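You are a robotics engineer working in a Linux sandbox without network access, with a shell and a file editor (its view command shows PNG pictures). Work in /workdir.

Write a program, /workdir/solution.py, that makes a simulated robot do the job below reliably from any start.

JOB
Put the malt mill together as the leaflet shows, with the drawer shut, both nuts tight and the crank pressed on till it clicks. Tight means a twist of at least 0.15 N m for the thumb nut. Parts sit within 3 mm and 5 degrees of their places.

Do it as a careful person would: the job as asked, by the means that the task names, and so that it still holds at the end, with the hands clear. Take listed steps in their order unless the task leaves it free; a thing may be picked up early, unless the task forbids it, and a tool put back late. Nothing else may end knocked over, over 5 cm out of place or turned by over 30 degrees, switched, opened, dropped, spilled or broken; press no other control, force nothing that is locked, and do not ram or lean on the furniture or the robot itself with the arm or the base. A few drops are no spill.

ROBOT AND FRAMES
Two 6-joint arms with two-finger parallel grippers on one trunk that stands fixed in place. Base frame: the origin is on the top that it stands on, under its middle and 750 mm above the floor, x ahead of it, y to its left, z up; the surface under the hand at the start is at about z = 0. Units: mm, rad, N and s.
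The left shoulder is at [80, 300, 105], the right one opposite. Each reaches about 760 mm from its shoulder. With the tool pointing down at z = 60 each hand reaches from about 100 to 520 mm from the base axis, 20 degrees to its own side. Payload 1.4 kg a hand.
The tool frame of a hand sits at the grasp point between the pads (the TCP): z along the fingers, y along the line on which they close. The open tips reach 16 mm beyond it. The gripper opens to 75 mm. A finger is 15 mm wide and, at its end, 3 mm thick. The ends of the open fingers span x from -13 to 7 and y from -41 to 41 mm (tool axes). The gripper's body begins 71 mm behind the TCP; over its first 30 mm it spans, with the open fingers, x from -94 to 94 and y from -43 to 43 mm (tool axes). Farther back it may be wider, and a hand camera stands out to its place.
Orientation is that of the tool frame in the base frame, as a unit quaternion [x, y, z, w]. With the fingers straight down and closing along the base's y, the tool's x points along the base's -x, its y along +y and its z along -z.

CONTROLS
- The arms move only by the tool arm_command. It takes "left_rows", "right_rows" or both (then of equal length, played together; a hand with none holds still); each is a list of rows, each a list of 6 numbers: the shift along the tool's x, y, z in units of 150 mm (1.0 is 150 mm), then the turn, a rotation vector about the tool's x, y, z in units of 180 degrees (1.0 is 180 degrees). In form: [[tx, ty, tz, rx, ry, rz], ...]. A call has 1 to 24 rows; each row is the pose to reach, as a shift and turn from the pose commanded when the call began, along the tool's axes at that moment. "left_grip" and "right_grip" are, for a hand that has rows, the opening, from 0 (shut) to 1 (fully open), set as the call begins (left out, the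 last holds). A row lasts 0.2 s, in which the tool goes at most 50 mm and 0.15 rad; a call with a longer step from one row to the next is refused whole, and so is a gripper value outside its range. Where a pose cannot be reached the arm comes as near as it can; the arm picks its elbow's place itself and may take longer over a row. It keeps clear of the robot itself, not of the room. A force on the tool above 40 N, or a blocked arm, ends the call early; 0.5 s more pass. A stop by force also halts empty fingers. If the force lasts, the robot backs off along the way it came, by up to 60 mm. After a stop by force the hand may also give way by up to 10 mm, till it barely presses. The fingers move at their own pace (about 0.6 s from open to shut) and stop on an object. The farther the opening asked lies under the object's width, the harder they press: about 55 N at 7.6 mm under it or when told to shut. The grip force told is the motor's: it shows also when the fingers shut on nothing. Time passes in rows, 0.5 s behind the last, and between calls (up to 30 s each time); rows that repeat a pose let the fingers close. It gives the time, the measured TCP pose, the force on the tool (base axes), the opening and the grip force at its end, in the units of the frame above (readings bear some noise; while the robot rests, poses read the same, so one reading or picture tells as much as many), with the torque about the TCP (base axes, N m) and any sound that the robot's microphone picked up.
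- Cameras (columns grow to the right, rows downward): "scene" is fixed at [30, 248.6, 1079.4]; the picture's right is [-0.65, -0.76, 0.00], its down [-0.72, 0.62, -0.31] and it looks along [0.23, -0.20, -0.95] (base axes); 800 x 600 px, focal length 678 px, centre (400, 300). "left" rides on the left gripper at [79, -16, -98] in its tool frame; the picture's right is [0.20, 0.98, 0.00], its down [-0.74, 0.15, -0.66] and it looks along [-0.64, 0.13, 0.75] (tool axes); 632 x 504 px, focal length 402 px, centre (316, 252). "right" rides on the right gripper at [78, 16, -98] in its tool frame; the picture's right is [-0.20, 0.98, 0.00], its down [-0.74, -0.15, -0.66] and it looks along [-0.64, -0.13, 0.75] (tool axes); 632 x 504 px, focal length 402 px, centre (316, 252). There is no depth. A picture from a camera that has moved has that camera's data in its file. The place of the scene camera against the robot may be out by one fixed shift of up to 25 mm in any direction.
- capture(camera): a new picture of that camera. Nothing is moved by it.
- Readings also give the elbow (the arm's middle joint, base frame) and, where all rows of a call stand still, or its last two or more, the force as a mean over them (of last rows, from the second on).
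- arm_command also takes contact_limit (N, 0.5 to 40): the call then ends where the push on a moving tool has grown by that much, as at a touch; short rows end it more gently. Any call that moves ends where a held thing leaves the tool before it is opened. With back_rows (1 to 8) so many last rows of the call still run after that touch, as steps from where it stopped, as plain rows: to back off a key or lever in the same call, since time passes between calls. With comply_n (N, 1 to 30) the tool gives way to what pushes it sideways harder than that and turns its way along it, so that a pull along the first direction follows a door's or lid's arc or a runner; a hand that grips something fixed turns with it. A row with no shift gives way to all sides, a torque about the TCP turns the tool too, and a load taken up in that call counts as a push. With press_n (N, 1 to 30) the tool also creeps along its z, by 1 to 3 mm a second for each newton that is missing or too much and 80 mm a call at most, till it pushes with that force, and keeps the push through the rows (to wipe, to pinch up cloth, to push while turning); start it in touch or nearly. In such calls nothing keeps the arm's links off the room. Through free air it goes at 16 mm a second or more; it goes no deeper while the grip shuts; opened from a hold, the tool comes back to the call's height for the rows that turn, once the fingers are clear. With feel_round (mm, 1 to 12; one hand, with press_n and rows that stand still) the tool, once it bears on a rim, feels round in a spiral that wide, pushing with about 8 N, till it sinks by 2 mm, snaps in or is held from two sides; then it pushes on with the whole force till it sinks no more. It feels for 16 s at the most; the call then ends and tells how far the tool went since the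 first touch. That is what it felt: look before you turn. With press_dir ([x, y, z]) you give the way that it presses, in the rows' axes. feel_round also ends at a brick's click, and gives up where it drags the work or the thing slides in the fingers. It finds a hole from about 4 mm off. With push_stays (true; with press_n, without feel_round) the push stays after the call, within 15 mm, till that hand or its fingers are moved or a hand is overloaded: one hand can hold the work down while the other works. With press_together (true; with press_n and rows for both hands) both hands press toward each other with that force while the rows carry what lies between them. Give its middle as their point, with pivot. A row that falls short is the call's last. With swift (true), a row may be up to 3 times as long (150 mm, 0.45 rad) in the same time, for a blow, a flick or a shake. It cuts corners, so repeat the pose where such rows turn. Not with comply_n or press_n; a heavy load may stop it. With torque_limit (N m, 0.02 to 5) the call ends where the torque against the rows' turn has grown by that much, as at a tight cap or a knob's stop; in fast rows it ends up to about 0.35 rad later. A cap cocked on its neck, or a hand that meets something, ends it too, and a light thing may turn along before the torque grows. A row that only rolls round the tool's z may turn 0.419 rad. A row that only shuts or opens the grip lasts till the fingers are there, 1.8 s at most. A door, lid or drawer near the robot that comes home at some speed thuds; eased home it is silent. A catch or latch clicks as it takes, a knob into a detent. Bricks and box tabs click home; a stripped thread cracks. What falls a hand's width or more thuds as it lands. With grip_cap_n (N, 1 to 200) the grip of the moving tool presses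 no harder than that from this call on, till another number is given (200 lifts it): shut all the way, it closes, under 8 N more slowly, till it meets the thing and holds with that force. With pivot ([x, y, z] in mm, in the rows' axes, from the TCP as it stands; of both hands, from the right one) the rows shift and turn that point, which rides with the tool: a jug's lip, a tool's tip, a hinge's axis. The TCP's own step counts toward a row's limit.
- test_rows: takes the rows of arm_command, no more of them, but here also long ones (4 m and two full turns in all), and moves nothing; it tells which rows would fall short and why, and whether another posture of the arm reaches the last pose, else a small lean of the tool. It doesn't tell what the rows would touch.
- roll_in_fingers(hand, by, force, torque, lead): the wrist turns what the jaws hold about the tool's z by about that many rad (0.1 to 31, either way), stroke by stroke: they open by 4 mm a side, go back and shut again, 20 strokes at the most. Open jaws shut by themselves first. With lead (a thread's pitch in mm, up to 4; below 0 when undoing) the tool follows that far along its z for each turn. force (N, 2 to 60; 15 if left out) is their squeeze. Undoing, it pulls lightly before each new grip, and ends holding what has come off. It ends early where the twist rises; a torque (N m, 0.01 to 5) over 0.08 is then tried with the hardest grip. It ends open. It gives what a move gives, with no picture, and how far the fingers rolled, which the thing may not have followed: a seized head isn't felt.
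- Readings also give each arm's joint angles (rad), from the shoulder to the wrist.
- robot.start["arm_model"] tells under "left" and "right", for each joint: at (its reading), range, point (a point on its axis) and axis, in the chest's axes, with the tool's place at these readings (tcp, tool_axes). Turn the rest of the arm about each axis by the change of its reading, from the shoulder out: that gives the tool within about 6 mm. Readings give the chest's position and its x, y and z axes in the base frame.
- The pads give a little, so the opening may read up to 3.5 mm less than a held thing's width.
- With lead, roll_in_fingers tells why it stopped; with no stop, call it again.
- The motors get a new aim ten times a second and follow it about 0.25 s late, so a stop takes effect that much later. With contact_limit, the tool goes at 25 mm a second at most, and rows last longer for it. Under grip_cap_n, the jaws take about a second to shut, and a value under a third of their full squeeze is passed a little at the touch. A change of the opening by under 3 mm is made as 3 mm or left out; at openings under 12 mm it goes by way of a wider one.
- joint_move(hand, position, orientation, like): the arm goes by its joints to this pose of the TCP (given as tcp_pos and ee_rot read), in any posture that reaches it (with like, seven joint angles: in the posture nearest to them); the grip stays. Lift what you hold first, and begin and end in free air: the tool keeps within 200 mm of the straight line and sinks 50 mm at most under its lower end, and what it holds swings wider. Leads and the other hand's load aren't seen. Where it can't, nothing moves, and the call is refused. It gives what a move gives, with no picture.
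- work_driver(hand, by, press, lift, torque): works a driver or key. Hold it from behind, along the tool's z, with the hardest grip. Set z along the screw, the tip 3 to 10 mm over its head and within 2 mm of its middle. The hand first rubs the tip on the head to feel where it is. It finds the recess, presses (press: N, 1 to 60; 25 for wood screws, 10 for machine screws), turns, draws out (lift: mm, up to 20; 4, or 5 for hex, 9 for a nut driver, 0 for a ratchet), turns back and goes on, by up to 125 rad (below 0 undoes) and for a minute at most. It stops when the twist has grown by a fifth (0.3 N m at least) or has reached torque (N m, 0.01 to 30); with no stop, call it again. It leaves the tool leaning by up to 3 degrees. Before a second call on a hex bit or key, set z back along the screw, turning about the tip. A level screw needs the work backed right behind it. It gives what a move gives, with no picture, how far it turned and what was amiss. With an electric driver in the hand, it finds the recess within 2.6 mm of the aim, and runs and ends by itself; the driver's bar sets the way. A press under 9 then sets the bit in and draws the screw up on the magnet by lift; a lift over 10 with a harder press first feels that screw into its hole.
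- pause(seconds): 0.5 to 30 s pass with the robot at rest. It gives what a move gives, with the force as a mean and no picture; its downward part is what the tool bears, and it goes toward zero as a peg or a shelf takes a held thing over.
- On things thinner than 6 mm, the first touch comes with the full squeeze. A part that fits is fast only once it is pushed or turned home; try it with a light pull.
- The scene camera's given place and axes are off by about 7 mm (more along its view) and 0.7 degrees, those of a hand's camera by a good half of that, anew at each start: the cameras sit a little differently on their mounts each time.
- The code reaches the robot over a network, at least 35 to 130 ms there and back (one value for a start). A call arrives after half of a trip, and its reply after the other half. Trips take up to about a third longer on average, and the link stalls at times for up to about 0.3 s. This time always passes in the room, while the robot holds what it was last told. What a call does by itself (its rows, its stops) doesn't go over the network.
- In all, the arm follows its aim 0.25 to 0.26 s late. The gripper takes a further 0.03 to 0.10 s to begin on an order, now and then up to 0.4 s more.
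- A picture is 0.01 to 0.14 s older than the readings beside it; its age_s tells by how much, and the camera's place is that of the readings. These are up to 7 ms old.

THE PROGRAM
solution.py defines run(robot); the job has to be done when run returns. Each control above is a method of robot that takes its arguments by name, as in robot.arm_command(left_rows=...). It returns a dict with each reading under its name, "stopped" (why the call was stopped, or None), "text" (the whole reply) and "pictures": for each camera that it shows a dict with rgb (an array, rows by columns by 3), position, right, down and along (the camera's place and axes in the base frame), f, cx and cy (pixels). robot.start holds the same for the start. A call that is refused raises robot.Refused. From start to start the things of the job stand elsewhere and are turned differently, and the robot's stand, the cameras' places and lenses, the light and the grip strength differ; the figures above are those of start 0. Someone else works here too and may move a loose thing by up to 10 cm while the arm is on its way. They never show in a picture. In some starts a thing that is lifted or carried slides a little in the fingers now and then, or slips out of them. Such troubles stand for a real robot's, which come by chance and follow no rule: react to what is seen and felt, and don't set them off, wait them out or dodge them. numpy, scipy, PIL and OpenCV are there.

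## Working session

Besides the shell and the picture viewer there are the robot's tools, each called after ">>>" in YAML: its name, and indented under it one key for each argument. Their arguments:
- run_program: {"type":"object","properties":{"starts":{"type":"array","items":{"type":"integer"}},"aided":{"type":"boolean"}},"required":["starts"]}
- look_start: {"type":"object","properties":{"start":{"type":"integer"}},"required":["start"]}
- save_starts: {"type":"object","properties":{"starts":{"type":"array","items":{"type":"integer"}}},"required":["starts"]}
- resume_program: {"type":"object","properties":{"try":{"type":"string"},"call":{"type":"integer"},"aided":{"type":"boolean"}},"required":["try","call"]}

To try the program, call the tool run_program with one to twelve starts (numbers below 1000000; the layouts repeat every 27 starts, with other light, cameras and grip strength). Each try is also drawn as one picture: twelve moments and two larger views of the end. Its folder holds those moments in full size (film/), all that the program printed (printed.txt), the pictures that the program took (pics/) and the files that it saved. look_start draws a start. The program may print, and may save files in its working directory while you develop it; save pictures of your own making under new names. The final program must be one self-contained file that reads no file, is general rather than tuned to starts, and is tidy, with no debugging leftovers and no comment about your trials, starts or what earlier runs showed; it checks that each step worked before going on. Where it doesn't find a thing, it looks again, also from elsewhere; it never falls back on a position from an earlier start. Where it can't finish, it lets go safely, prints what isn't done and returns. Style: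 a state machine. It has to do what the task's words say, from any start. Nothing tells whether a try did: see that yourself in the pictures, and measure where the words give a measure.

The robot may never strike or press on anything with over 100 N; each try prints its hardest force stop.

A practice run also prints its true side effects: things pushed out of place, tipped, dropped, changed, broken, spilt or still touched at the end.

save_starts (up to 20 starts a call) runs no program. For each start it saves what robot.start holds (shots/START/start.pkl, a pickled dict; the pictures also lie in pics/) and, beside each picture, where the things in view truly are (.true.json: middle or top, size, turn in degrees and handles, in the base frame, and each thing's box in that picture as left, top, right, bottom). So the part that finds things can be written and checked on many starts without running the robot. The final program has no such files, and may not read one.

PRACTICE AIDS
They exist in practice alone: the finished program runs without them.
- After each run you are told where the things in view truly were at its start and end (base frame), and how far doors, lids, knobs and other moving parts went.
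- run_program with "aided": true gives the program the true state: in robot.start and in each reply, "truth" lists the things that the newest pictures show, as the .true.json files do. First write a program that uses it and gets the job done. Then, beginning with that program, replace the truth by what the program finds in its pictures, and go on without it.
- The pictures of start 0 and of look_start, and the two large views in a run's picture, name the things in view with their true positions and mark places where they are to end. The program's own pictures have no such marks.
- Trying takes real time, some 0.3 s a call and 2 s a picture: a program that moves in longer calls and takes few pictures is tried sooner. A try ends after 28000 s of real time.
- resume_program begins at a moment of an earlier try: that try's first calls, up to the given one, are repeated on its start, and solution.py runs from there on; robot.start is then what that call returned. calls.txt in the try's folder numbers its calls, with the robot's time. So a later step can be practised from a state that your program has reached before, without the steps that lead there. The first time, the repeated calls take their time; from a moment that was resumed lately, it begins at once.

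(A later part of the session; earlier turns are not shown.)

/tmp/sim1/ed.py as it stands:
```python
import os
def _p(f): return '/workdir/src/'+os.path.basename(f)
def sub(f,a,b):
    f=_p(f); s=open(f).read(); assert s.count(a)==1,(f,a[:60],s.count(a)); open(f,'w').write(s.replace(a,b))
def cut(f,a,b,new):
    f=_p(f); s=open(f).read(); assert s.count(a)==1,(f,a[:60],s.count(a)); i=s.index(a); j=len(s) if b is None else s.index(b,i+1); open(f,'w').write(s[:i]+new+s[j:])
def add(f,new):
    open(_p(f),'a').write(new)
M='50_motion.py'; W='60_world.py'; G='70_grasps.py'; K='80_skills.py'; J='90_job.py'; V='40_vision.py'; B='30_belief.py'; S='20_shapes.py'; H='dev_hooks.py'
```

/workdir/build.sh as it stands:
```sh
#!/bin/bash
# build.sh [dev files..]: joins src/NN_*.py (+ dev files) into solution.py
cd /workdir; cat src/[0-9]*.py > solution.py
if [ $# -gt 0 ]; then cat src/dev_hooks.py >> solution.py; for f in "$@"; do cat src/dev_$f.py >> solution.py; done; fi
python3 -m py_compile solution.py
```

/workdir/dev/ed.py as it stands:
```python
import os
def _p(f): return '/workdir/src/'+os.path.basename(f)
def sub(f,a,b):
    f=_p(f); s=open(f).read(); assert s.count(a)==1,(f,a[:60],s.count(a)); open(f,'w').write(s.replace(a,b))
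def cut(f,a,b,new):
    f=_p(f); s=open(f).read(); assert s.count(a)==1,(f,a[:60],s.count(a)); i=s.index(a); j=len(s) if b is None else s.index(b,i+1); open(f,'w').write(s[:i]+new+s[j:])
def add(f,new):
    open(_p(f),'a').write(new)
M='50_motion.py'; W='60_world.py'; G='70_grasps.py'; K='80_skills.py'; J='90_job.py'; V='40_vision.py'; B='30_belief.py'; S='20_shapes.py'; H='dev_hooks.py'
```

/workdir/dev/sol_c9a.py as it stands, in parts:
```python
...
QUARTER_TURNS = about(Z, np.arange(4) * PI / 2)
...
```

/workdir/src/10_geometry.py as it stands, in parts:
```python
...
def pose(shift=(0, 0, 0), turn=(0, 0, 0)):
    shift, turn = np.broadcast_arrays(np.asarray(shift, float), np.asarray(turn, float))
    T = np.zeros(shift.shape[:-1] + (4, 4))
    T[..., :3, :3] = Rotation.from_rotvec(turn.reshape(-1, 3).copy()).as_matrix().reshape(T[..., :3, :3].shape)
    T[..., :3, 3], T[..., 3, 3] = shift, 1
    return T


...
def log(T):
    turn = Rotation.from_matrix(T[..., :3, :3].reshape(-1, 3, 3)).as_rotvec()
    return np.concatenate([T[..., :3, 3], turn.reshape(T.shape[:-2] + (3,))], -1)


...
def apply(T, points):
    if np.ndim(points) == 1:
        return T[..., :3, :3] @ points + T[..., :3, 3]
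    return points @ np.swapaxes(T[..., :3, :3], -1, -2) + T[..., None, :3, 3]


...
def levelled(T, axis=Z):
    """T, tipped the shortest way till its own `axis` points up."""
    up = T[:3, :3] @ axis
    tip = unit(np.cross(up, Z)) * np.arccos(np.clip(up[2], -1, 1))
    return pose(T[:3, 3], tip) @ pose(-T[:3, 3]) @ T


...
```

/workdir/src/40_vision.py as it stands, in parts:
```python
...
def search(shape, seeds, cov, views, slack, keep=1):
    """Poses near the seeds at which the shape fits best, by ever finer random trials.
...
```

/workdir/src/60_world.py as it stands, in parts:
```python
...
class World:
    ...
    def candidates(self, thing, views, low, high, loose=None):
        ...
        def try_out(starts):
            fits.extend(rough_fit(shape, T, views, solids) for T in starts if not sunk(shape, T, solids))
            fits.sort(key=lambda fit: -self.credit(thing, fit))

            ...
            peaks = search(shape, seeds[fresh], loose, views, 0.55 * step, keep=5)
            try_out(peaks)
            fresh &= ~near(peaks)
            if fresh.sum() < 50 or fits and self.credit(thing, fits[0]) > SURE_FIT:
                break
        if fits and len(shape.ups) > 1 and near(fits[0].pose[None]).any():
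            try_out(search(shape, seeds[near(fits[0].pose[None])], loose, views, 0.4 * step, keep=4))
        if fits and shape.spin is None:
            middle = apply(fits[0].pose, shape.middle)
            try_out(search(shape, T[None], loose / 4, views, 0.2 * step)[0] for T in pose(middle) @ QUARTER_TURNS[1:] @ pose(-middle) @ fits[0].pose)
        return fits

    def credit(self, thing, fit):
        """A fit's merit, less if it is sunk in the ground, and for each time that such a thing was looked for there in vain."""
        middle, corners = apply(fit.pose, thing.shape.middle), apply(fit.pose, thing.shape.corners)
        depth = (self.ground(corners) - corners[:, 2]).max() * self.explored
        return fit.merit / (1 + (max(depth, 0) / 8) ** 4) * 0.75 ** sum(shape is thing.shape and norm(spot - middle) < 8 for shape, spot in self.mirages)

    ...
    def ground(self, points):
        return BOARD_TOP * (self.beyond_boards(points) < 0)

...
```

```bash
cd /workdir; cat > dev/e100.py <<'EOF'
from ed import *
sub(W, """            middle = apply(fits[0].pose, shape.middle)
            try_out(search(shape, T[None], loose / 4, views, 0.2 * step)[0] for T in pose(middle) @ QUARTER_TURNS[1:] @ pose(-middle) @ fits[0].pose)
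        return fits
""", """            bulk = apply(fits[0].pose, shape.spots.mean(0))
            try_out(search(shape, T[None], loose / 4, views, 0.2 * step)[0] for T in pose(bulk) @ QUARTER_TURNS[1:] @ pose(-bulk) @ fits[0].pose)
        if self.explored:
            try_out([self.laid_flat(shape, fit.pose) for fit in fits[:3]])
        return fits

    def laid_flat(self, shape, T):
        middle = apply(T, shape.middle)
        T = pose(middle) @ pose((0, 0, 0), log(levelled(T, max(shape.ups, key=lambda up: T[2, :3] @ up)))[3:]) @ pose(-shape.middle)
        corners = apply(T, shape.corners)
        return pose((self.ground(corners) - corners[:, 2]).max() * Z) @ T
""")
sub(W, "(max(depth, 0) / 8) ** 4)", "(max(depth, 0) / (6 + thing.shape.radius / 12)) ** 4)")
EOF
cd dev && python3 e100.py && cd .. && cat src/10_geometry.py | sed -n 1,181p
```

```text
"""Put the malt mill together as its leaflet shows.

The hand cameras find the parts by matching solid models to their pictures.  One Kalman filter
holds the poses of all things together with the errors of the arms and cameras, so every picture
also calibrates the robot.  A state machine (at the end of the file) takes the leaflet's steps in
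their order and checks each one before it goes on.  Units: mm, rad, N.
"""
import collections
import contextlib
import functools
import itertools

import cv2
import numpy as np
from scipy.sparse import coo_matrix
from scipy.sparse.csgraph import dijkstra
from scipy.spatial import ConvexHull, cKDTree
from scipy.spatial.transform import Rotation

PI = np.pi
DEG = PI / 180
X, Y, Z = np.eye(3)
RANDOM = np.random.default_rng(0)


class Setback(Exception):
    """A step did not work out; it may be tried again."""


class NoWay(Setback):
    """No way was found for a move, so it was not begun."""


# ------------------------------------------------------------------------------------- geometry
# Poses are 4 x 4 matrices, small changes of pose are (shift, rotation vector) in the pose's own
# axes.  Most functions also take stacks of them.

def pose(shift=(0, 0, 0), turn=(0, 0, 0)):
    shift, turn = np.broadcast_arrays(np.asarray(shift, float), np.asarray(turn, float))
    T = np.zeros(shift.shape[:-1] + (4, 4))
    T[..., :3, :3] = Rotation.from_rotvec(turn.reshape(-1, 3).copy()).as_matrix().reshape(T[..., :3, :3].shape)
    T[..., :3, 3], T[..., 3, 3] = shift, 1
    return T


def about(axis, angle):
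    return pose(turn=np.multiply.outer(angle, axis))


def back(distance):
    """A step backward along a tool's fingers."""
    return pose(np.multiply.outer(distance, -Z))


def from_axes(x, y, z, origin=(0, 0, 0)):
    columns = np.stack(np.broadcast_arrays(x, y, z, origin), -1).astype(float)
    return np.concatenate([columns, np.broadcast_to([0, 0, 0, 1], columns.shape[:-2] + (1, 4))], -2)


def exp(change):
    return pose(change[..., :3], change[..., 3:])


def log(T):
    turn = Rotation.from_matrix(T[..., :3, :3].reshape(-1, 3, 3)).as_rotvec()
    return np.concatenate([T[..., :3, 3], turn.reshape(T.shape[:-2] + (3,))], -1)


def inv(T):
    out = np.zeros_like(T)
    out[..., :3, :3] = np.swapaxes(T[..., :3, :3], -1, -2)
    out[..., :3, 3:] = -out[..., :3, :3] @ T[..., :3, 3:]
    out[..., 3, 3] = 1
    return out


def apply(T, points):
    if np.ndim(points) == 1:
        return T[..., :3, :3] @ points + T[..., :3, 3]
    return points @ np.swapaxes(T[..., :3, :3], -1, -2) + T[..., None, :3, 3]


def adjoint(T):
    """Carries a small change of pose from T's axes into those that T is given in."""
    R = T[:3, :3]
    return np.block([[R, np.cross(T[:3, 3], R.T).T], [np.zeros((3, 3)), R]])


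def norm(v):
    return np.linalg.norm(v, axis=-1)


def unit(v):
    return v / np.maximum(norm(v), 1e-9)[..., None]


def gap(A, B):
    """The distance and the angle between two poses."""
    change = log(inv(A) @ B)
    return norm(change[..., :3]), norm(change[..., 3:])


def between(A, B, shares):
    return A @ exp(np.multiply.outer(shares, log(inv(A) @ B)))


def levelled(T, axis=Z):
    """T, tipped the shortest way till its own `axis` points up."""
    up = T[:3, :3] @ axis
    tip = unit(np.cross(up, Z)) * np.arccos(np.clip(up[2], -1, 1))
    return pose(T[:3, 3], tip) @ pose(-T[:3, 3]) @ T


def spread(shift, turn):
    """A covariance of pose from standard deviations, each one number or one for every axis."""
    return np.diag(np.r_[np.ones(3) * shift, np.ones(3) * turn] ** 2)


# ----------------------------------------------------------------------------------- kinematics

SIDES = {"left": 1, "right": -1}
JOINT_LOW = np.array([-2.583, -1.536, 0.035, -1.536, 0.035, -2.059])
JOINT_HIGH = np.array([3.019, 2.059, 3.054, 1.536, 3.107, 2.059])
JOINT_ZERO = np.array([0, 0, 0, 0, PI / 2, 0])
LINK_ENDS = np.array([(60, 300, 105), (20, 0, 0), (0, 0, 264), (-60, 0, 245), (0, 0, 74), (0, 0, 0)])
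LINK_WEIGHTS = [(1, (0, 0, 132), 13.7), (2, (-50, 0, 125), 9.8), (3, (-10, 0, 50), 4.4),
                (4, (0, 0, 10), 3.9), (5, (10, 0, 70), 6.9)]
JOINT_STIFFNESS = np.array([320, 380, 340, 20, 13, 10])
WRIST_TO_TOOL = pose((44, 0, 166.3))


def joint_axes(side):
    return np.array([-side * Z, Y, Y, Y, -side * X, -side * Z])


def links(side, q):
    """The poses of an ideal arm's six links and, last, of its tool."""
    steps = pose(LINK_ENDS * (1, side, 1), (q - JOINT_ZERO)[..., None] * joint_axes(side))
    chain = list(itertools.accumulate(np.moveaxis(steps, -3, 0), np.matmul))
    return chain + [chain[-1] @ WRIST_TO_TOOL]


def joints_for(side, T):
    """The joint angles that put an ideal arm's tool at T; nan where it is too far."""
    wrist = (T @ inv(WRIST_TO_TOOL))[..., :3, 3] - LINK_ENDS[0] * (1, side, 1)
    yaw = np.arctan2(wrist[..., 1], wrist[..., 0])
    M = about(Z, -yaw) @ T
    pitch = (np.arctan2(M[..., 0, 2], M[..., 2, 2]) + 1) % (2 * PI) - 1
    out = norm(wrist[..., :2]) - LINK_ENDS[1, 0] - LINK_ENDS[4, 2] * np.sin(pitch)
    up = wrist[..., 2] - LINK_ENDS[4, 2] * np.cos(pitch)
    upper, fore = norm(LINK_ENDS[2]), norm(LINK_ENDS[3])
    with np.errstate(invalid="ignore"):
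        bend = np.arccos((out ** 2 + up ** 2 - upper ** 2 - fore ** 2) / (2 * upper * fore))
    shoulder = np.arctan2(out, up) - np.arctan2(fore * np.sin(bend), upper + fore * np.cos(bend))
    elbow = bend + np.arctan2(-LINK_ENDS[3, 0], LINK_ENDS[3, 2])
    return np.stack([-side * yaw, shoulder, elbow, pitch - shoulder - elbow,
                     PI / 2 + side * np.arcsin(np.clip(M[..., 1, 2], -1, 1)),
                     -side * np.arctan2(M[..., 1, 0], M[..., 1, 1])], -1)


def joint_room(q):
    """How far the tightest joint is from its end."""
    return np.nan_to_num(np.minimum(q - JOINT_LOW, JOINT_HIGH - q).min(-1), nan=-1)


def sprung(side, q, force, torque):
    """How far the soft joints must be aimed beyond q for the TCP to push with this force and torque (N m)."""
    chain = links(side, q)
    return np.stack([T[..., :3, :3] @ axis * (np.cross((chain[-1] - T)[..., :3, 3], force) / 1000 + torque)
                     for T, axis in zip(chain, joint_axes(side))], -2).sum(-1) / JOINT_STIFFNESS


def gravity_torques(side, q, burden):
    """What the arm's own weight, and `burden` N at the TCP, put on each joint, in N m."""
    chain, torques = links(side, q), np.zeros(np.shape(q))
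    weight, moment = burden, burden * chain[-1][..., :3, 3]
    for k, middle, newtons in reversed(LINK_WEIGHTS):
        weight, moment = weight + newtons, moment + newtons * apply(chain[k], np.array(middle))
        lever, axis = moment - weight * chain[k][..., :3, 3], chain[k][..., :3, :3] @ joint_axes(side)[k]
        torques[..., k] = (axis[..., 1] * lever[..., 0] - axis[..., 0] * lever[..., 1]) / 1000
    return torques
```

```bash
cd /workdir; cat > dev/e101.py <<'EOF'
from ed import *
cut(W, "    def laid_flat(self, shape, T):", "    def credit(", '''    def laid_flat(self, shape, T):
        """T, tipped onto the nearest side that the shape can lie on, and set on the ground."""
        T = levelled(T @ pose(shape.middle), max(shape.ups, key=lambda up: T[2, :3] @ up)) @ pose(-shape.middle)
        corners = apply(T, shape.corners)
        return pose((self.ground(corners) - corners[:, 2]).max() * Z) @ T

''')
EOF
cd dev && python3 e101.py && cd .. && ./build.sh 0; for d in runs/04[4-9]* runs/05*; do echo "$d $(grep -c 'fetch ' $d/printed.txt) fetches; $(grep -h 'slipped' $d/printed.txt | sed 's/.*: the//; s/ slipped.*//' | tr '\n' ',') $(tail -1 $d/printed.txt | cut -c1-100)"; done; cat src/50_motion.py
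```

```text
runs/044_start13 32 fetches;  drawer, nut 1, Not done: a thumb nut, the crank, the hopper, the lid.
runs/044_start2 28 fetches;  crank, The mill is put together.
runs/044_start7 22 fetches;  Not done: a thumb nut, the crank, the hopper, the lid.
runs/045_start2 0 fetches;  == CK stand_frame the drive roller call 211 t 323 real 262
runs/046_start2 0 fetches;      see 171 l frame q 0.56 a 208 slack 8.0 [ 2.9 -1.5  1.3  0.  -0.1 -1.9] 
runs/047_start1 0 fetches;  
runs/047_start13 0 fetches;  
runs/047_start18 0 fetches;  
runs/047_start19 0 fetches;  
runs/047_start23 0 fetches;  
runs/047_start3 0 fetches;  
runs/047_start5 0 fetches;  
runs/047_start7 0 fetches;  
runs/048_start1 0 fetches;  Not done: the drive roller, the short roller, a bearing cap, a bearing cap, a thumb nut, a thumb nut
runs/048_start13 0 fetches;  Not done: a thumb nut, a thumb nut, the crank, the hopper, the lid.
runs/048_start19 0 fetches;  Not done: the short roller, a bearing cap, a bearing cap, a thumb nut, a thumb nut, the crank, the h
runs/048_start3 0 fetches;  The mill is put together.
runs/048_start7 0 fetches;  Not done: the drive roller, the short roller, a bearing cap, a bearing cap, a thumb nut, a thumb nut
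runs/049_start12 0 fetches;  Not done: a thumb nut, the crank, the hopper, the lid.
runs/049_start28 0 fetches;  Not done: a thumb nut, the crank, the hopper, the lid.
runs/049_start34 0 fetches;  The mill is put together.
runs/049_start40 0 fetches;  Not done: a thumb nut, the crank, the hopper, the lid.
runs/049_start46 0 fetches;  drawer, cap 1, cap 1, cap 1, cap 2, cap 1, Not done: a bearing cap, a bearing cap, a thumb nut, a thumb nut, the crank, the hopper, the lid.
runs/050_start28 0 fetches;      rest [2.  3.4 8.3] [([181.0, 26.0, 162.0], 3)] F [-0. -2.  7.] lag [-0.1  0.   0. ]
runs/051_start28 0 fetches;     raise Setback(f"the {thing.name}, nut 2, <run_path>.Setback: the nut 2 slipped out of the fingers
runs/052_start0 0 fetches;  right hand would fall short: row 22, 23, 24 (row 22: the arm would meet the robot's body; short by 5


# --------------------------------------------------------------------------------------- motion

FAR = 40          # clearances beyond this are not worked out
FREE = 10         # the clearance kept in free air
BODY_SPARE = 16   # the robot keeps its hands, as it reads them, this far from its body
JOINT_SPARE = 0.03


class Hand:
    """One arm with its gripper and camera."""

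    def __init__(self, world, name):
        self.world, self.name, self.side = world, name, SIDES[name]
        self.model = ArmModel(world.belief, self.side, np.zeros(6))
        self.take_readings(world.robot.start)
        self.told_mount = inv(self.told_pose) @ told_camera(world.robot.start["pictures"][name])
        self.camera = Thing(world.belief, name + " camera", None, self.model, self.told_mount, spread((2.7, 2.7, 5), 0.3 * DEG))
        self.lens = Lens(world.robot.start["pictures"][name])
        self.load, self.pinch, self.aim, self.spring, self.stopped = None, None, self.q, np.zeros(6), None

    @property
    def pose(self):
        return self.model.pose

    @property
    def other(self):
        return next(hand for hand in self.world.hands if hand is not self)

    @property
    def lag(self):
        """How far the TCP trails its aim."""
        return (links(self.side, self.q + self.spring)[-1] - links(self.side, self.q)[-1])[:3, 3]

    def take_readings(self, reply):
        self.told_pose = links(self.side, np.delete(reply[self.name + "_joint angles"], 2))[-1]
        self.told_pose[:3, 3] = reply[self.name + "_tcp_pos"]
        self.q = joints_for(self.side, self.told_pose)
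        self.model.set_joints(self.q)
        self.opening = reply[self.name + "_gripper_width"]
        self.force = np.array(reply.get(self.name + "_mean force", reply[self.name + "_contact_force"]))
        self.torque = np.array(reply[self.name + "_ft_torque"])

    # ---- what is in the way

    def balls(self, q, opening=None):
        """Centres and radii of balls that cover the arm; those far from the fingertips have some to spare."""
        chain = self.model.links(q)
        hand = hand_balls(self.side, round(self.opening if opening is None else opening))
        arm = np.stack([apply(chain[link], np.array(point)) for link, point, _ in ARM_BALLS], -2)
        radii = np.r_[hand[:, 3] + np.clip(-0.06 * hand[:, 2], 0, 5), [radius + 5 for _, _, radius in ARM_BALLS]]
        return np.concatenate([apply(chain[-1], hand[:, :3]), arm], -2), radii

    def clearance(self, q, opening=None, ignore=(), extra=()):
        """The least gap between the arm, at each of the postures q, and anything else."""
        centres, radii = self.balls(q, opening)
        solids = self.world.obstacles(ignore=[*ignore, self.load]) + list(extra)
        room = least_gap(centres, radii, solids)
        outer, upper = slice(0, -len(ARM_BALLS)), slice(-len(ARM_BALLS), 5 - len(ARM_BALLS))
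        big = radii > 8
        as_read = apply(pose(1000 * Z) @ links(self.side, q)[-1] @ inv(self.model.tool(q)), centres[:, outer])
        room = np.minimum(room, least_gap(as_read, radii[outer] + BODY_SPARE, [(FIXTURES, pose(1000 * Z))]))
        room = np.minimum(room, ball_gap(centres[:, outer][:, big[outer]], radii[outer][big[outer]], centres[:, upper], radii[upper]))
        if self.other not in ignore:
            theirs, their_radii = self.other.balls(self.other.q[None])
            mine, those = big | (np.arange(len(radii)) % 7 == 0), (their_radii > 8) | (np.arange(len(their_radii)) % 7 == 0)
            room = np.minimum(room, ball_gap(centres[:, mine], radii[mine], theirs[:, those], their_radii[those]) - 25)
        return room

    def load_clearance(self, q, ignore=()):
        if not self.load:
            return np.full(len(q), FAR)
        points = apply(self.model.tool(q) @ self.load.local, self.load.shape.skin)
        solids = self.world.obstacles(ignore=[*ignore, self.load]) + [(FIXTURES, np.eye(4))]
        theirs, their_radii = self.other.balls(self.other.q[None])
        room = ball_gap(points[:, ::9], 0, theirs[:, their_radii > 8], their_radii[their_radii > 8])
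        return np.minimum(room, least_gap(points, np.zeros(points.shape[1]), solids))

    def room(self, q):
        return np.minimum(self.clearance(q), self.load_clearance(q))

    def raised(self, q, height):
        """A posture near q that has the TCP about that much higher."""
        nudges = np.eye(6)[:3] * 0.01
        slope = (links(self.side, q + nudges)[-1] - links(self.side, q)[-1])[:, :3, 3]
        return q + np.linalg.solve(slope @ slope.T + 0.1 * np.eye(3), slope @ Z * height) @ nudges

    def route(self, goal):
        """Postures that lead to `goal` through free air: a straight way if there is one, else two random trees."""
        start = self.q
        ends = np.array([start, goal])
        end_room = np.minimum(self.room(ends) - 2.5, FREE)

        def free(a, b):
            steps = np.linspace(a, b, int(np.abs(b - a) @ (45, 45, 35, 25, 20, 12)) + 2)
            need = np.minimum(FREE, (end_room + 40 * norm(steps[:, None] - ends)).min(1))
            return all((self.room(steps[k::3]) >= need[k::3]).all() for k in range(min(3, len(steps))))

        if free(start, goal):
            return [goal]
        trees = [[(start, None)], [(goal, None)]]
        for k in range(500):
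            tree, other = trees[k % 2], trees[1 - k % 2]
            if k < 12 or k % 8 < 2:
                near = tree[-1]
                aim = self.raised(near[0], 30)
            else:
                aim = start + (goal - start) * RANDOM.uniform() + (0, -0.25, -0.1, -0.1, 0, 0) + RANDOM.normal(size=6) * (0.15 + k / 500)
                near = min(tree, key=lambda node: norm(node[0] - aim))
                aim = near[0] + (aim - near[0]) * min(1, RANDOM.uniform(0.1, 0.8) / norm(aim - near[0]))
            aim = np.clip(aim, JOINT_LOW + JOINT_SPARE, JOINT_HIGH - JOINT_SPARE)
            if not free(near[0], aim):
                continue
            tree.append((aim, near))
            meet = min(other, key=lambda node: norm(node[0] - aim))
            if free(aim, meet[0]):
                halves = [[], []]
                for half, node in zip(halves, (tree[-1], meet) if k % 2 == 0 else (meet, tree[-1])):
                    while node:
                        half.append(node[0])
                        node = node[1]
                rest, way = halves[0][::-1] + halves[1], []
                while len(rest) > 1:
                    rest = rest[next((j for j in range(len(rest) - 1, 1, -1) if free(rest[0], rest[j])), 1):]
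                    way.append(rest[0])
                return way
        raise NoWay(f"the {self.name} arm finds no free way")

    # ---- moving

    def play(self, postures, springs=None, opening=None, **options):
        """Sends the postures as rows.  Returns whether they ran without a stop.

        The soft joints trail `self.aim`: by some sag, and by `self.spring`, which has built up since it was last
        set to nought.  Each posture is aimed beyond by as much, or else by the sag and its own one of the `springs`.
        """
        aims, sag = postures + (self.spring if springs is None else springs), self.aim - self.q - self.spring
        for part in np.split(aims, range(24, len(aims), 24)):
            rows = log(inv(links(self.side, self.aim)[-1]) @ links(self.side, part + sag)[-1])
            options[self.name + "_rows"] = (rows / np.repeat([150, PI], 3)).tolist()
            if opening is not None:
                options[self.name + "_grip"] = float(np.clip(opening / FULL_OPENING, 0, 1))
            try:
                reply = self.world.robot.arm_command(**options)
            except self.world.robot.Refused as refusal:
                raise Setback(f"a move was refused: {refusal}")
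            for hand in self.world.hands:
                hand.take_readings(reply)
            self.aim, self.spring, self.stopped = part[-1] + sag, part[-1] - self.q, reply["stopped"]
            halted = [hand for hand in self.world.hands if self.stopped or f"{hand.name} hand out of reach" in reply["text"]]
            for hand in halted:      # the robot has taken its aim back to where the arm is
                hand.aim, hand.spring = hand.q, np.zeros(6)
            self.world.hear(reply)
            if self in halted:
                break
        return not self.stopped

    def follow(self, postures, pace=1.0, **options):
        """Moves through the postures, easing in and out; at pace 1 the tool goes 35 mm a row."""
        dense = np.vstack([np.linspace(a, b, int(norm(b - a) * 100) + 2) for a, b in itertools.pairwise([self.q, *postures])])
        tools = links(self.side, dense)[-1]
        far, turn = gap(tools[:-1], tools[1:])
        gone = np.r_[0, np.cumsum(np.maximum(far / 35, turn / 0.11) / pace)]
        rows = int(gone[-1] * 1.15 + 1.7)
        shares = np.arange(1, rows + 1) / rows
        marks = gone[-1] * (shares - 0.14 * np.sin(2 * PI * shares) / (2 * PI))
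        return self.play(np.stack([np.interp(marks, gone, column) for column in dense.T], -1), **options)

    def exert(self, tools, force, torque=np.zeros(3)):
        """Moves through the true poses `tools`, after changing the push that it feels to this force and torque."""
        q, now = self.model.solve(tools), self.q
        if joint_room(q).min() < -0.03:
            raise Setback(f"the {self.name} arm cannot reach along its line")
        self.spring = sprung(self.side, now, -self.force, -self.torque)
        springs = sprung(self.side, q, force, torque)
        extra = int(np.abs(springs[0] - self.spring).max() / 0.03)
        return self.play(np.vstack([np.tile(now, (extra, 1)), q]), np.vstack([np.linspace(self.spring, springs[0], extra + 1)[1:], springs]))

    def bear(self, force, point):
        """Adds this force, as if applied at the point, to its push."""
        q, more = self.q, sprung(self.side, self.q, force, np.cross(point - self.pose[:3, 3], force) / 1000)
        return self.play(np.tile(q, (3, 1)), self.spring + np.outer([0.5, 1, 1], more))

    def relax(self, share=1.0):
        """Takes back this share of the push that it has built up."""
        springs = np.linspace(self.spring, (1 - share) * self.spring, int(np.abs(self.spring).max() / 0.03) + 2)[1:]
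        self.play(np.tile(self.q, (len(springs), 1)), springs)

    def travel(self, goal):
        """Goes through free air to the posture `goal`."""
        if joint_room(goal) < -0.01:
            raise Setback(f"the {self.name} arm cannot reach where it is to go")
        for attempt in range(3):
            self.spring = np.zeros(6)
            done = self.follow(self.route(goal), 0.75 if self.load else 1.0)
            if TRACE: dev_travel(self, goal)
            if done and np.abs(self.q - goal).max() < (5 if attempt else 3) * DEG:
                return
            if not done and "left the tool" not in self.stopped:
                break
        raise Setback(f"the {self.name} arm was held up on its way")

    def line(self, target, speed=15, **options):
        """Takes the tool straight to the true pose `target`, at `speed` mm a row."""
        far, turn = gap(self.pose, target)
        postures = self.model.solve(between(self.pose, target, np.linspace(0, 1, int(far / 5 + turn / 0.03) + 2)[1:]))
        if joint_room(postures).min() < -0.01:
            raise Setback(f"the {self.name} arm cannot reach along its line")
        return self.follow(postures, speed / 35, **options)

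    def withdraw(self, tool, distance):
        """Draws the fingers straight back from the pose `tool`; what the arm cannot do of that, it goes up instead."""
        postures = self.model.solve(tool @ back(np.linspace(0, distance, 9)[1:]))
        postures = [self.q, *postures[np.cumprod(joint_room(postures) > -0.01) > 0]]
        self.follow([*postures, self.raised(postures[-1], distance * (9 - len(postures)) / 8)], 0.25)

    def settle(self, target, within=0.4, tries=4):
        """Corrects for the joints' lag till the tool rests at `target`."""
        for _ in range(tries):
            far, turn = gap(self.pose, target)
            if far + 40 * turn < within or not self.line(target):
                break

    def grip(self, opening, force=200):
        for _ in range(3):
            if abs(opening - self.opening) < 1.5 or self.play(np.tile(self.q, (2, 1)), opening=opening, grip_cap_n=force):
                break

    # ---- looking

    def snap(self):
        picture = self.world.robot.capture(camera=self.name)["pictures"][self.name]
        self.q = joints_for(self.side, told_camera(picture) @ inv(self.told_mount))
        self.model.set_joints(self.q)
        return View(self, picture["rgb"], self.q, self.opening)

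    def viewpoints(self, targets, distances, flattest, count):
        """Up to `count` free postures from which the camera looks at one of the targets."""
        n = 25 * count
        down = np.arccos(RANDOM.uniform(np.cos(flattest), 1, n))
        sight = apply(about(Z, RANDOM.uniform(0, 2 * PI, n)) @ about(Y, down), -Z)
        across = unit(np.cross(sight, RANDOM.normal(size=(n, 3))))
        eye = RANDOM.choice(targets, n) - sight * RANDOM.uniform(*distances, (n, 1))
        cameras = from_axes(across, np.cross(sight, across), sight, eye) @ about(X, RANDOM.uniform(-20, -8, n) * DEG)
        q = self.model.solve(cameras @ inv(self.camera.local))
        q = q[(joint_room(q) > 0.1) & (np.abs(q[:, 4] - PI / 2) < 1.2)][:count]
        return q[self.room(q) > FREE + 8] if len(q) else q

    def shows(self, q, points, solids):
        """For each posture and point, whether the camera would see the point."""
        cameras = self.model.tool(q) @ self.camera.local
        free = self.lens.free_of([(gripper(round(self.opening)), inv(self.camera.local))])
        shown = self.lens.read(free, self.lens.pixels(apply(inv(cameras), points)))
        for row, eye in zip(shown, cameras[:, :3, 3]):
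            for shape, T in solids:
                near = np.nonzero(row & (norm(np.cross(unit(points - eye), apply(T, shape.middle) - eye)) < shape.radius))[0]
                if len(near):
                    row[near] = ~shape.hides(apply(inv(T), eye), apply(inv(T), points[near]))
        return shown


def least_gap(centres, radii, solids):
    """For each row of balls, the least gap to the table and to the solids, given as (shape, pose)."""
    room = np.minimum((centres[..., 2] - radii).min(-1), FAR)
    low, high = centres.min(1) - radii.max(), centres.max(1) + radii.max()
    for shape, T in solids:
        corners = apply(T, shape.corners)
        rows = np.nonzero(((low < corners.max(0) + FAR) & (high > corners.min(0) - FAR)).all(1))[0]
        local = apply(inv(T), centres[rows])
        beyond = np.maximum(shape.low - local, local - shape.high).max(-1) - radii
        row, ball = np.nonzero(beyond < room[rows, None])
        if len(row):
            np.minimum.at(room, rows[row], shape.heights(local[row, ball]).min(1) - radii[ball])
    return room


def ball_gap(centres, radii, others, other_radii):
    square = (centres ** 2).sum(-1)[..., None] + (others ** 2).sum(-1)[:, None] - 2 * centres @ np.swapaxes(others, 1, 2)
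    return (np.sqrt(np.maximum(square, 0)) - np.reshape(radii, (-1, 1)) - other_radii).min((1, 2))
```

>>> run_program:
  starts: [6,8,9,11,14]
  aided: true

```text
start 6: the program ran to its end; ended at 603 s after 384 calls; force stops 0; side effects: malt drive is still touched; picture: runs/053_start6/film.png
truly, at the start (base frame, mm): malt mill frame middle [332.0, -59.0, 77.0], turned -13.0 degrees; short roller middle [215.0, -367.0, 30.0], turned -90.0 degrees; drive roller middle [238.0, -432.0, 30.0], turned -90.0 degrees; bearing cap middle [351.0, -251.0, 20.0], turned 134.0 degrees; bearing cap middle [390.0, -355.0, 28.0], turned -90.0 degrees; mill hopper middle [382.0, 111.0, 80.0], turned -90.0 degrees; hopper lid middle [458.0, 302.0, 30.0], turned -164.0 degrees; grist drawer middle [205.0, 154.0, 36.0], turned -156.0 degrees; thumb nut middle [310.0, -381.0, 16.0], turned 164.0 degrees; thumb nut middle [238.0, -264.0, 16.0], turned -148.0 degrees; mill crank middle [392.0, -444.0, 19.0], turned 0.0 degrees; roller board middle [300.0, -375.0, 20.0], turned -90.0 degrees; hopper board middle [301.0, 186.0, 9.0], turned -90.0 degrees; malt mill leaflet middle [596.0, -141.0, 133.0], turned -91.0 degrees
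truly, at the end (base frame, mm): malt mill frame middle [303.0, -101.0, 77.0], turned -44.0 degrees; short roller middle [215.0, -367.0, 30.0], turned -90.0 degrees; drive roller middle [297.0, -363.0, 345.0], turned -114.0 degrees; bearing cap middle [351.0, -251.0, 20.0], turned 134.0 degrees; bearing cap middle [390.0, -355.0, 28.0], turned -90.0 degrees; mill hopper middle [382.0, 111.0, 80.0], turned -90.0 degrees; hopper lid middle [458.0, 302.0, 30.0], turned -164.0 degrees; grist drawer middle [284.0, -121.0, 38.0], turned -43.0 degrees; thumb nut middle [310.0, -381.0, 16.0], turned 164.0 degrees; thumb nut middle [238.0, -264.0, 16.0], turned -148.0 degrees; mill crank middle [391.0, -444.0, 19.0], turned 0.0 degrees; roller board middle [300.0, -375.0, 20.0], turned -90.0 degrees; hopper board middle [301.0, 186.0, 9.0], turned -90.0 degrees
the drive roller: the drive roller does not go in
the drive roller: the drive roller does not go in
the drive roller: no place is found to put it down
the drive roller: no place is found to put it down
the drive roller: no place is found to put it down
the drive roller: no place is found to put it down
the drive roller: no place is found to put it down
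the drive roller: no place is found to put it down
the drive roller: no place is found to put it down
Not done: the drive roller, the short roller, a bearing cap, a bearing cap, a thumb nut, a thumb nut, the cran

start 8: the program ran to its end; ended at 2112 s after 1133 calls; force stops 0; side effects: none; picture: runs/053_start8/film.png
truly, at the start (base frame, mm): malt mill frame middle [386.0, -145.0, 77.0], turned 163.0 degrees; short roller middle [265.0, -367.0, 30.0], turned -90.0 degrees; drive roller middle [288.0, -432.0, 30.0], turned -90.0 degrees; bearing cap middle [440.0, -300.0, 28.0], turned -90.0 degrees; bearing cap middle [440.0, -355.0, 28.0], turned -90.0 degrees; mill hopper middle [431.0, 104.0, 80.0], turned -85.0 degrees; hopper lid middle [445.0, 291.0, 36.0], turned 78.0 degrees; grist drawer middle [265.0, 134.0, 36.0], turned -85.0 degrees; thumb nut middle [209.0, -256.0, 16.0], turned -15.0 degrees; thumb nut middle [354.0, -266.0, 16.0], turned 51.0 degrees; mill crank middle [442.0, -444.0, 19.0], turned 0.0 degrees; roller board middle [350.0, -375.0, 20.0], turned -90.0 degrees; hopper board middle [345.0, 171.0, 9.0], turned -85.0 degrees; malt mill leaflet middle [652.0, -153.0, 133.0], turned -90.0 degrees
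truly, at the end (base frame, mm): malt mill frame middle [323.0, -116.0, 77.0], turned -46.0 degrees; short roller middle [336.0, -105.0, 108.0], turned -136.0 degrees; drive roller middle [328.0, -145.0, 108.0], turned -136.0 degrees; bearing cap middle [287.0, -77.0, 130.0], turned -47.0 degrees; bearing cap middle [360.0, -154.0, 130.0], turned -47.0 degrees; mill hopper middle [431.0, 104.0, 80.0], turned -85.0 degrees; hopper lid middle [445.0, 291.0, 36.0], turned 78.0 degrees; grist drawer middle [302.0, -137.0, 38.0], turned -45.0 degrees; thumb nut middle [287.0, -78.0, 154.0], turned -177.0 degrees; thumb nut middle [326.0, -283.0, 16.0], turned -167.0 degrees; mill crank middle [441.0, -445.0, 19.0], turned 2.0 degrees; roller board middle [351.0, -374.0, 20.0], turned -90.0 degrees; hopper board middle [345.0, 171.0, 9.0], turned -85.0 degrees
a thumb nut: the nut 2 has to be taken another way
a thumb nut: the nut 2 is not where it was
a thumb nut: the nut 1 is not where it was
a thumb nut: the nut 2 is not where it was
a thumb nut: the nut 2 is not where it was
a thumb nut: the nut 1 is not where it was
a thumb nut: the nut 1 is not where it was
a thumb nut: the nut 1 is not where it was
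a thumb nut: the nut 1 is not where it was
a thumb nut: the nut 1 is not where it was
a thumb nut: the nut 1 is not where it was
a thumb nut: the nut 1 is not where it was
a thumb nut: the nut 1 is not where it was
a thumb nut: the nut 1 is not found
a thumb nut: the nut 1 is not found
Not done: a thumb nut, the crank, the hopper, the lid.

start 9: the program ran to its end; ended at 1830 s after 1152 calls; force stops 2, the hardest at 61 N; side effects: none; picture: runs/053_start9/film.png
truly, at the start (base frame, mm): malt mill frame middle [421.0, 24.0, 77.0], turned 174.0 degrees; short roller middle [264.0, -257.0, 30.0], turned -85.0 degrees; drive roller middle [293.0, -320.0, 30.0], turned -85.0 degrees; bearing cap middle [345.0, -150.0, 24.0], turned -149.0 degrees; bearing cap middle [470.0, -163.0, 24.0], turned 53.0 degrees; mill hopper middle [446.0, 187.0, 80.0], turned -88.0 degrees; hopper lid middle [488.0, 341.0, 36.0], turned -91.0 degrees; grist drawer middle [266.0, 270.0, 36.0], turned 151.0 degrees; thumb nut middle [239.0, -214.0, 16.0], turned 27.0 degrees; thumb nut middle [274.0, -162.0, 16.0], turned 20.0 degrees; mill crank middle [447.0, -317.0, 19.0], turned 5.0 degrees; roller board middle [349.0, -257.0, 20.0], turned -85.0 degrees; hopper board middle [364.0, 262.0, 9.0], turned -90.0 degrees; malt mill leaflet middle [645.0, 15.0, 133.0], turned -93.0 degrees
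truly, at the end (base frame, mm): malt mill frame middle [206.0, 6.0, 77.0], turned -18.0 degrees; short roller middle [211.0, 21.0, 108.0], turned -108.0 degrees; drive roller middle [223.0, -17.0, 108.0], turned -108.0 degrees; bearing cap middle [156.0, 22.0, 130.0], turned 162.0 degrees; bearing cap middle [256.0, -11.0, 130.0], turned 161.0 degrees; mill hopper middle [446.0, 187.0, 80.0], turned -88.0 degrees; hopper lid middle [488.0, 341.0, 36.0], turned -91.0 degrees; grist drawer middle [196.0, -26.0, 38.0], turned -18.0 degrees; thumb nut middle [256.0, -11.0, 160.0], turned -48.0 degrees; thumb nut middle [156.0, 22.0, 154.0], turned 22.0 degrees; mill crank middle [447.0, -317.0, 19.0], turned 5.0 degrees; hopper board middle [364.0, 262.0, 9.0], turned -90.0 degrees; roller board middle [349.0, -257.0, 20.0], turned -85.0 degrees
the drive roller: the fingers missed the frame
a thumb nut: the nut 1 slipped out of the fingers
a thumb nut: the nut 2 does not go in
a thumb nut: the nut 2 slipped out of the fingers
a thumb nut: the nut 2 slipped out of the fingers
a thumb nut: the nut 2 is not where it was
a thumb nut: the nut 2 has to be taken another way
a thumb nut: the fingers missed the nut 2
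a thumb nut: the fingers missed the nut 2
a thumb nut: the fingers missed the nut 2
a thumb nut: the fingers missed the nut 2
Not done: a thumb nut, the crank, the hopper, the lid.

start 11: the program ran to its end; ended at 317 s after 175 calls; force stops 8, the hardest at 58 N; side effects: none; picture: runs/053_start11/film.png
truly, at the start (base frame, mm): malt mill frame middle [377.0, 107.0, 77.0], turned -61.0 degrees; short roller middle [266.0, -169.0, 30.0], turned -95.0 degrees; drive roller middle [283.0, -236.0, 30.0], turned -95.0 degrees; bearing cap middle [492.0, -77.0, 20.0], turned 167.0 degrees; bearing cap middle [441.0, -172.0, 28.0], turned -95.0 degrees; mill hopper middle [423.0, 315.0, 80.0], turned -87.0 degrees; hopper lid middle [435.0, 493.0, 36.0], turned -96.0 degrees; grist drawer middle [251.0, 409.0, 36.0], turned 109.0 degrees; thumb nut middle [242.0, -82.0, 16.0], turned -105.0 degrees; mill crank middle [435.0, -260.0, 19.0], turned -5.0 degrees; hopper board middle [340.0, 385.0, 9.0], turned -87.0 degrees; roller board middle [350.0, -184.0, 20.0], turned -95.0 degrees; malt mill leaflet middle [650.0, 156.0, 133.0], turned -92.0 degrees
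truly, at the end (base frame, mm): malt mill frame middle [350.0, 99.0, 77.0], turned -81.0 degrees; short roller middle [266.0, -169.0, 30.0], turned -95.0 degrees; drive roller middle [283.0, -236.0, 30.0], turned -95.0 degrees; bearing cap middle [492.0, -77.0, 20.0], turned 167.0 degrees; bearing cap middle [441.0, -172.0, 28.0], turned -95.0 degrees; mill hopper middle [423.0, 315.0, 80.0], turned -87.0 degrees; hopper lid middle [435.0, 494.0, 36.0], turned -96.0 degrees; grist drawer middle [213.0, 596.0, 30.0], turned -35.0 degrees; thumb nut middle [242.0, -82.0, 16.0], turned -105.0 degrees; thumb nut middle [354.0, -66.0, 16.0], turned 157.0 degrees; mill crank middle [435.0, -260.0, 19.0], turned -5.0 degrees; hopper board middle [340.0, 386.0, 9.0], turned -87.0 degrees; roller board middle [350.0, -184.0, 20.0], turned -95.0 degrees
the drawer: the drawer slipped out of the fingers
the drawer: the fingers missed the drawer
the drawer: the fingers missed the drawer
the drawer: the fingers missed the drawer
the drawer: the fingers missed the drawer
the drawer: the fingers missed the drawer
the drawer: the fingers missed the drawer
the drawer: the fingers missed the drawer
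the drawer: the fingers missed the drawer
Not done: the drawer, the drive roller, the short roller, a bearing cap, a bearing cap, a thumb nut, a thumb n

start 14: the program ran to its end; ended at 2831 s after 2662 calls; force stops 0; side effects: none; picture: runs/053_start14/film.png
truly, at the start (base frame, mm): malt mill frame middle [410.0, -7.0, 77.0], turned -57.0 degrees; short roller middle [265.0, -267.0, 30.0], turned -90.0 degrees; drive roller middle [288.0, -332.0, 30.0], turned -90.0 degrees; bearing cap middle [380.0, -204.0, 24.0], turned -116.0 degrees; bearing cap middle [511.0, -262.0, 20.0], turned -104.0 degrees; mill hopper middle [440.0, 200.0, 80.0], turned -87.0 degrees; hopper lid middle [514.0, 389.0, 30.0], turned -150.0 degrees; grist drawer middle [264.0, 222.0, 36.0], turned 157.0 degrees; thumb nut middle [216.0, -220.0, 16.0], turned -4.0 degrees; thumb nut middle [253.0, -190.0, 16.0], turned 26.0 degrees; mill crank middle [442.0, -344.0, 19.0], turned 0.0 degrees; roller board middle [350.0, -275.0, 20.0], turned -90.0 degrees; hopper board middle [356.0, 271.0, 9.0], turned -87.0 degrees; malt mill leaflet middle [637.0, 6.0, 133.0], turned -93.0 degrees
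truly, at the end (base frame, mm): malt mill frame middle [207.0, -16.0, 77.0], turned -11.0 degrees; short roller middle [209.0, 0.0, 108.0], turned -101.0 degrees; drive roller middle [225.0, -36.0, 108.0], turned -101.0 degrees; bearing cap middle [154.0, -5.0, 130.0], turned -11.0 degrees; bearing cap middle [258.0, -26.0, 130.0], turned -11.0 degrees; mill hopper middle [440.0, 200.0, 80.0], turned -87.0 degrees; hopper lid middle [514.0, 389.0, 30.0], turned -150.0 degrees; grist drawer middle [202.0, -44.0, 38.0], turned -11.0 degrees; thumb nut middle [155.0, -5.0, 154.0], turned 105.0 degrees; thumb nut middle [366.0, -476.0, 8.0], turned 12.0 degrees; mill crank middle [441.0, -344.0, 19.0], turned 0.0 degrees; hopper board middle [356.0, 271.0, 9.0], turned -87.0 degrees; roller board middle [350.0, -275.0, 20.0], turned -90.0 degrees
a thumb nut: the nut 2 does not go in
a thumb nut: the nut 2 does not go in
a thumb nut: the nut 2 does not go in
a thumb nut: the nut 2 does not go in
a thumb nut: the nut 2 does not go in
a thumb nut: the nut 2 does not go in
a thumb nut: the nut 1 does not go in
a thumb nut: the nut 1 does not go in
a thumb nut: the nut 1 does not go in
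a thumb nut: the nut 1 does not go in
a thumb nut: the nut 1 does not go in
a thumb nut: the nut 1 does not go in
a thumb nut: the nut 1 does not go in
a thumb nut: the nut 1 does not go in
Not done: a thumb nut, the crank, the hopper, the lid.
```

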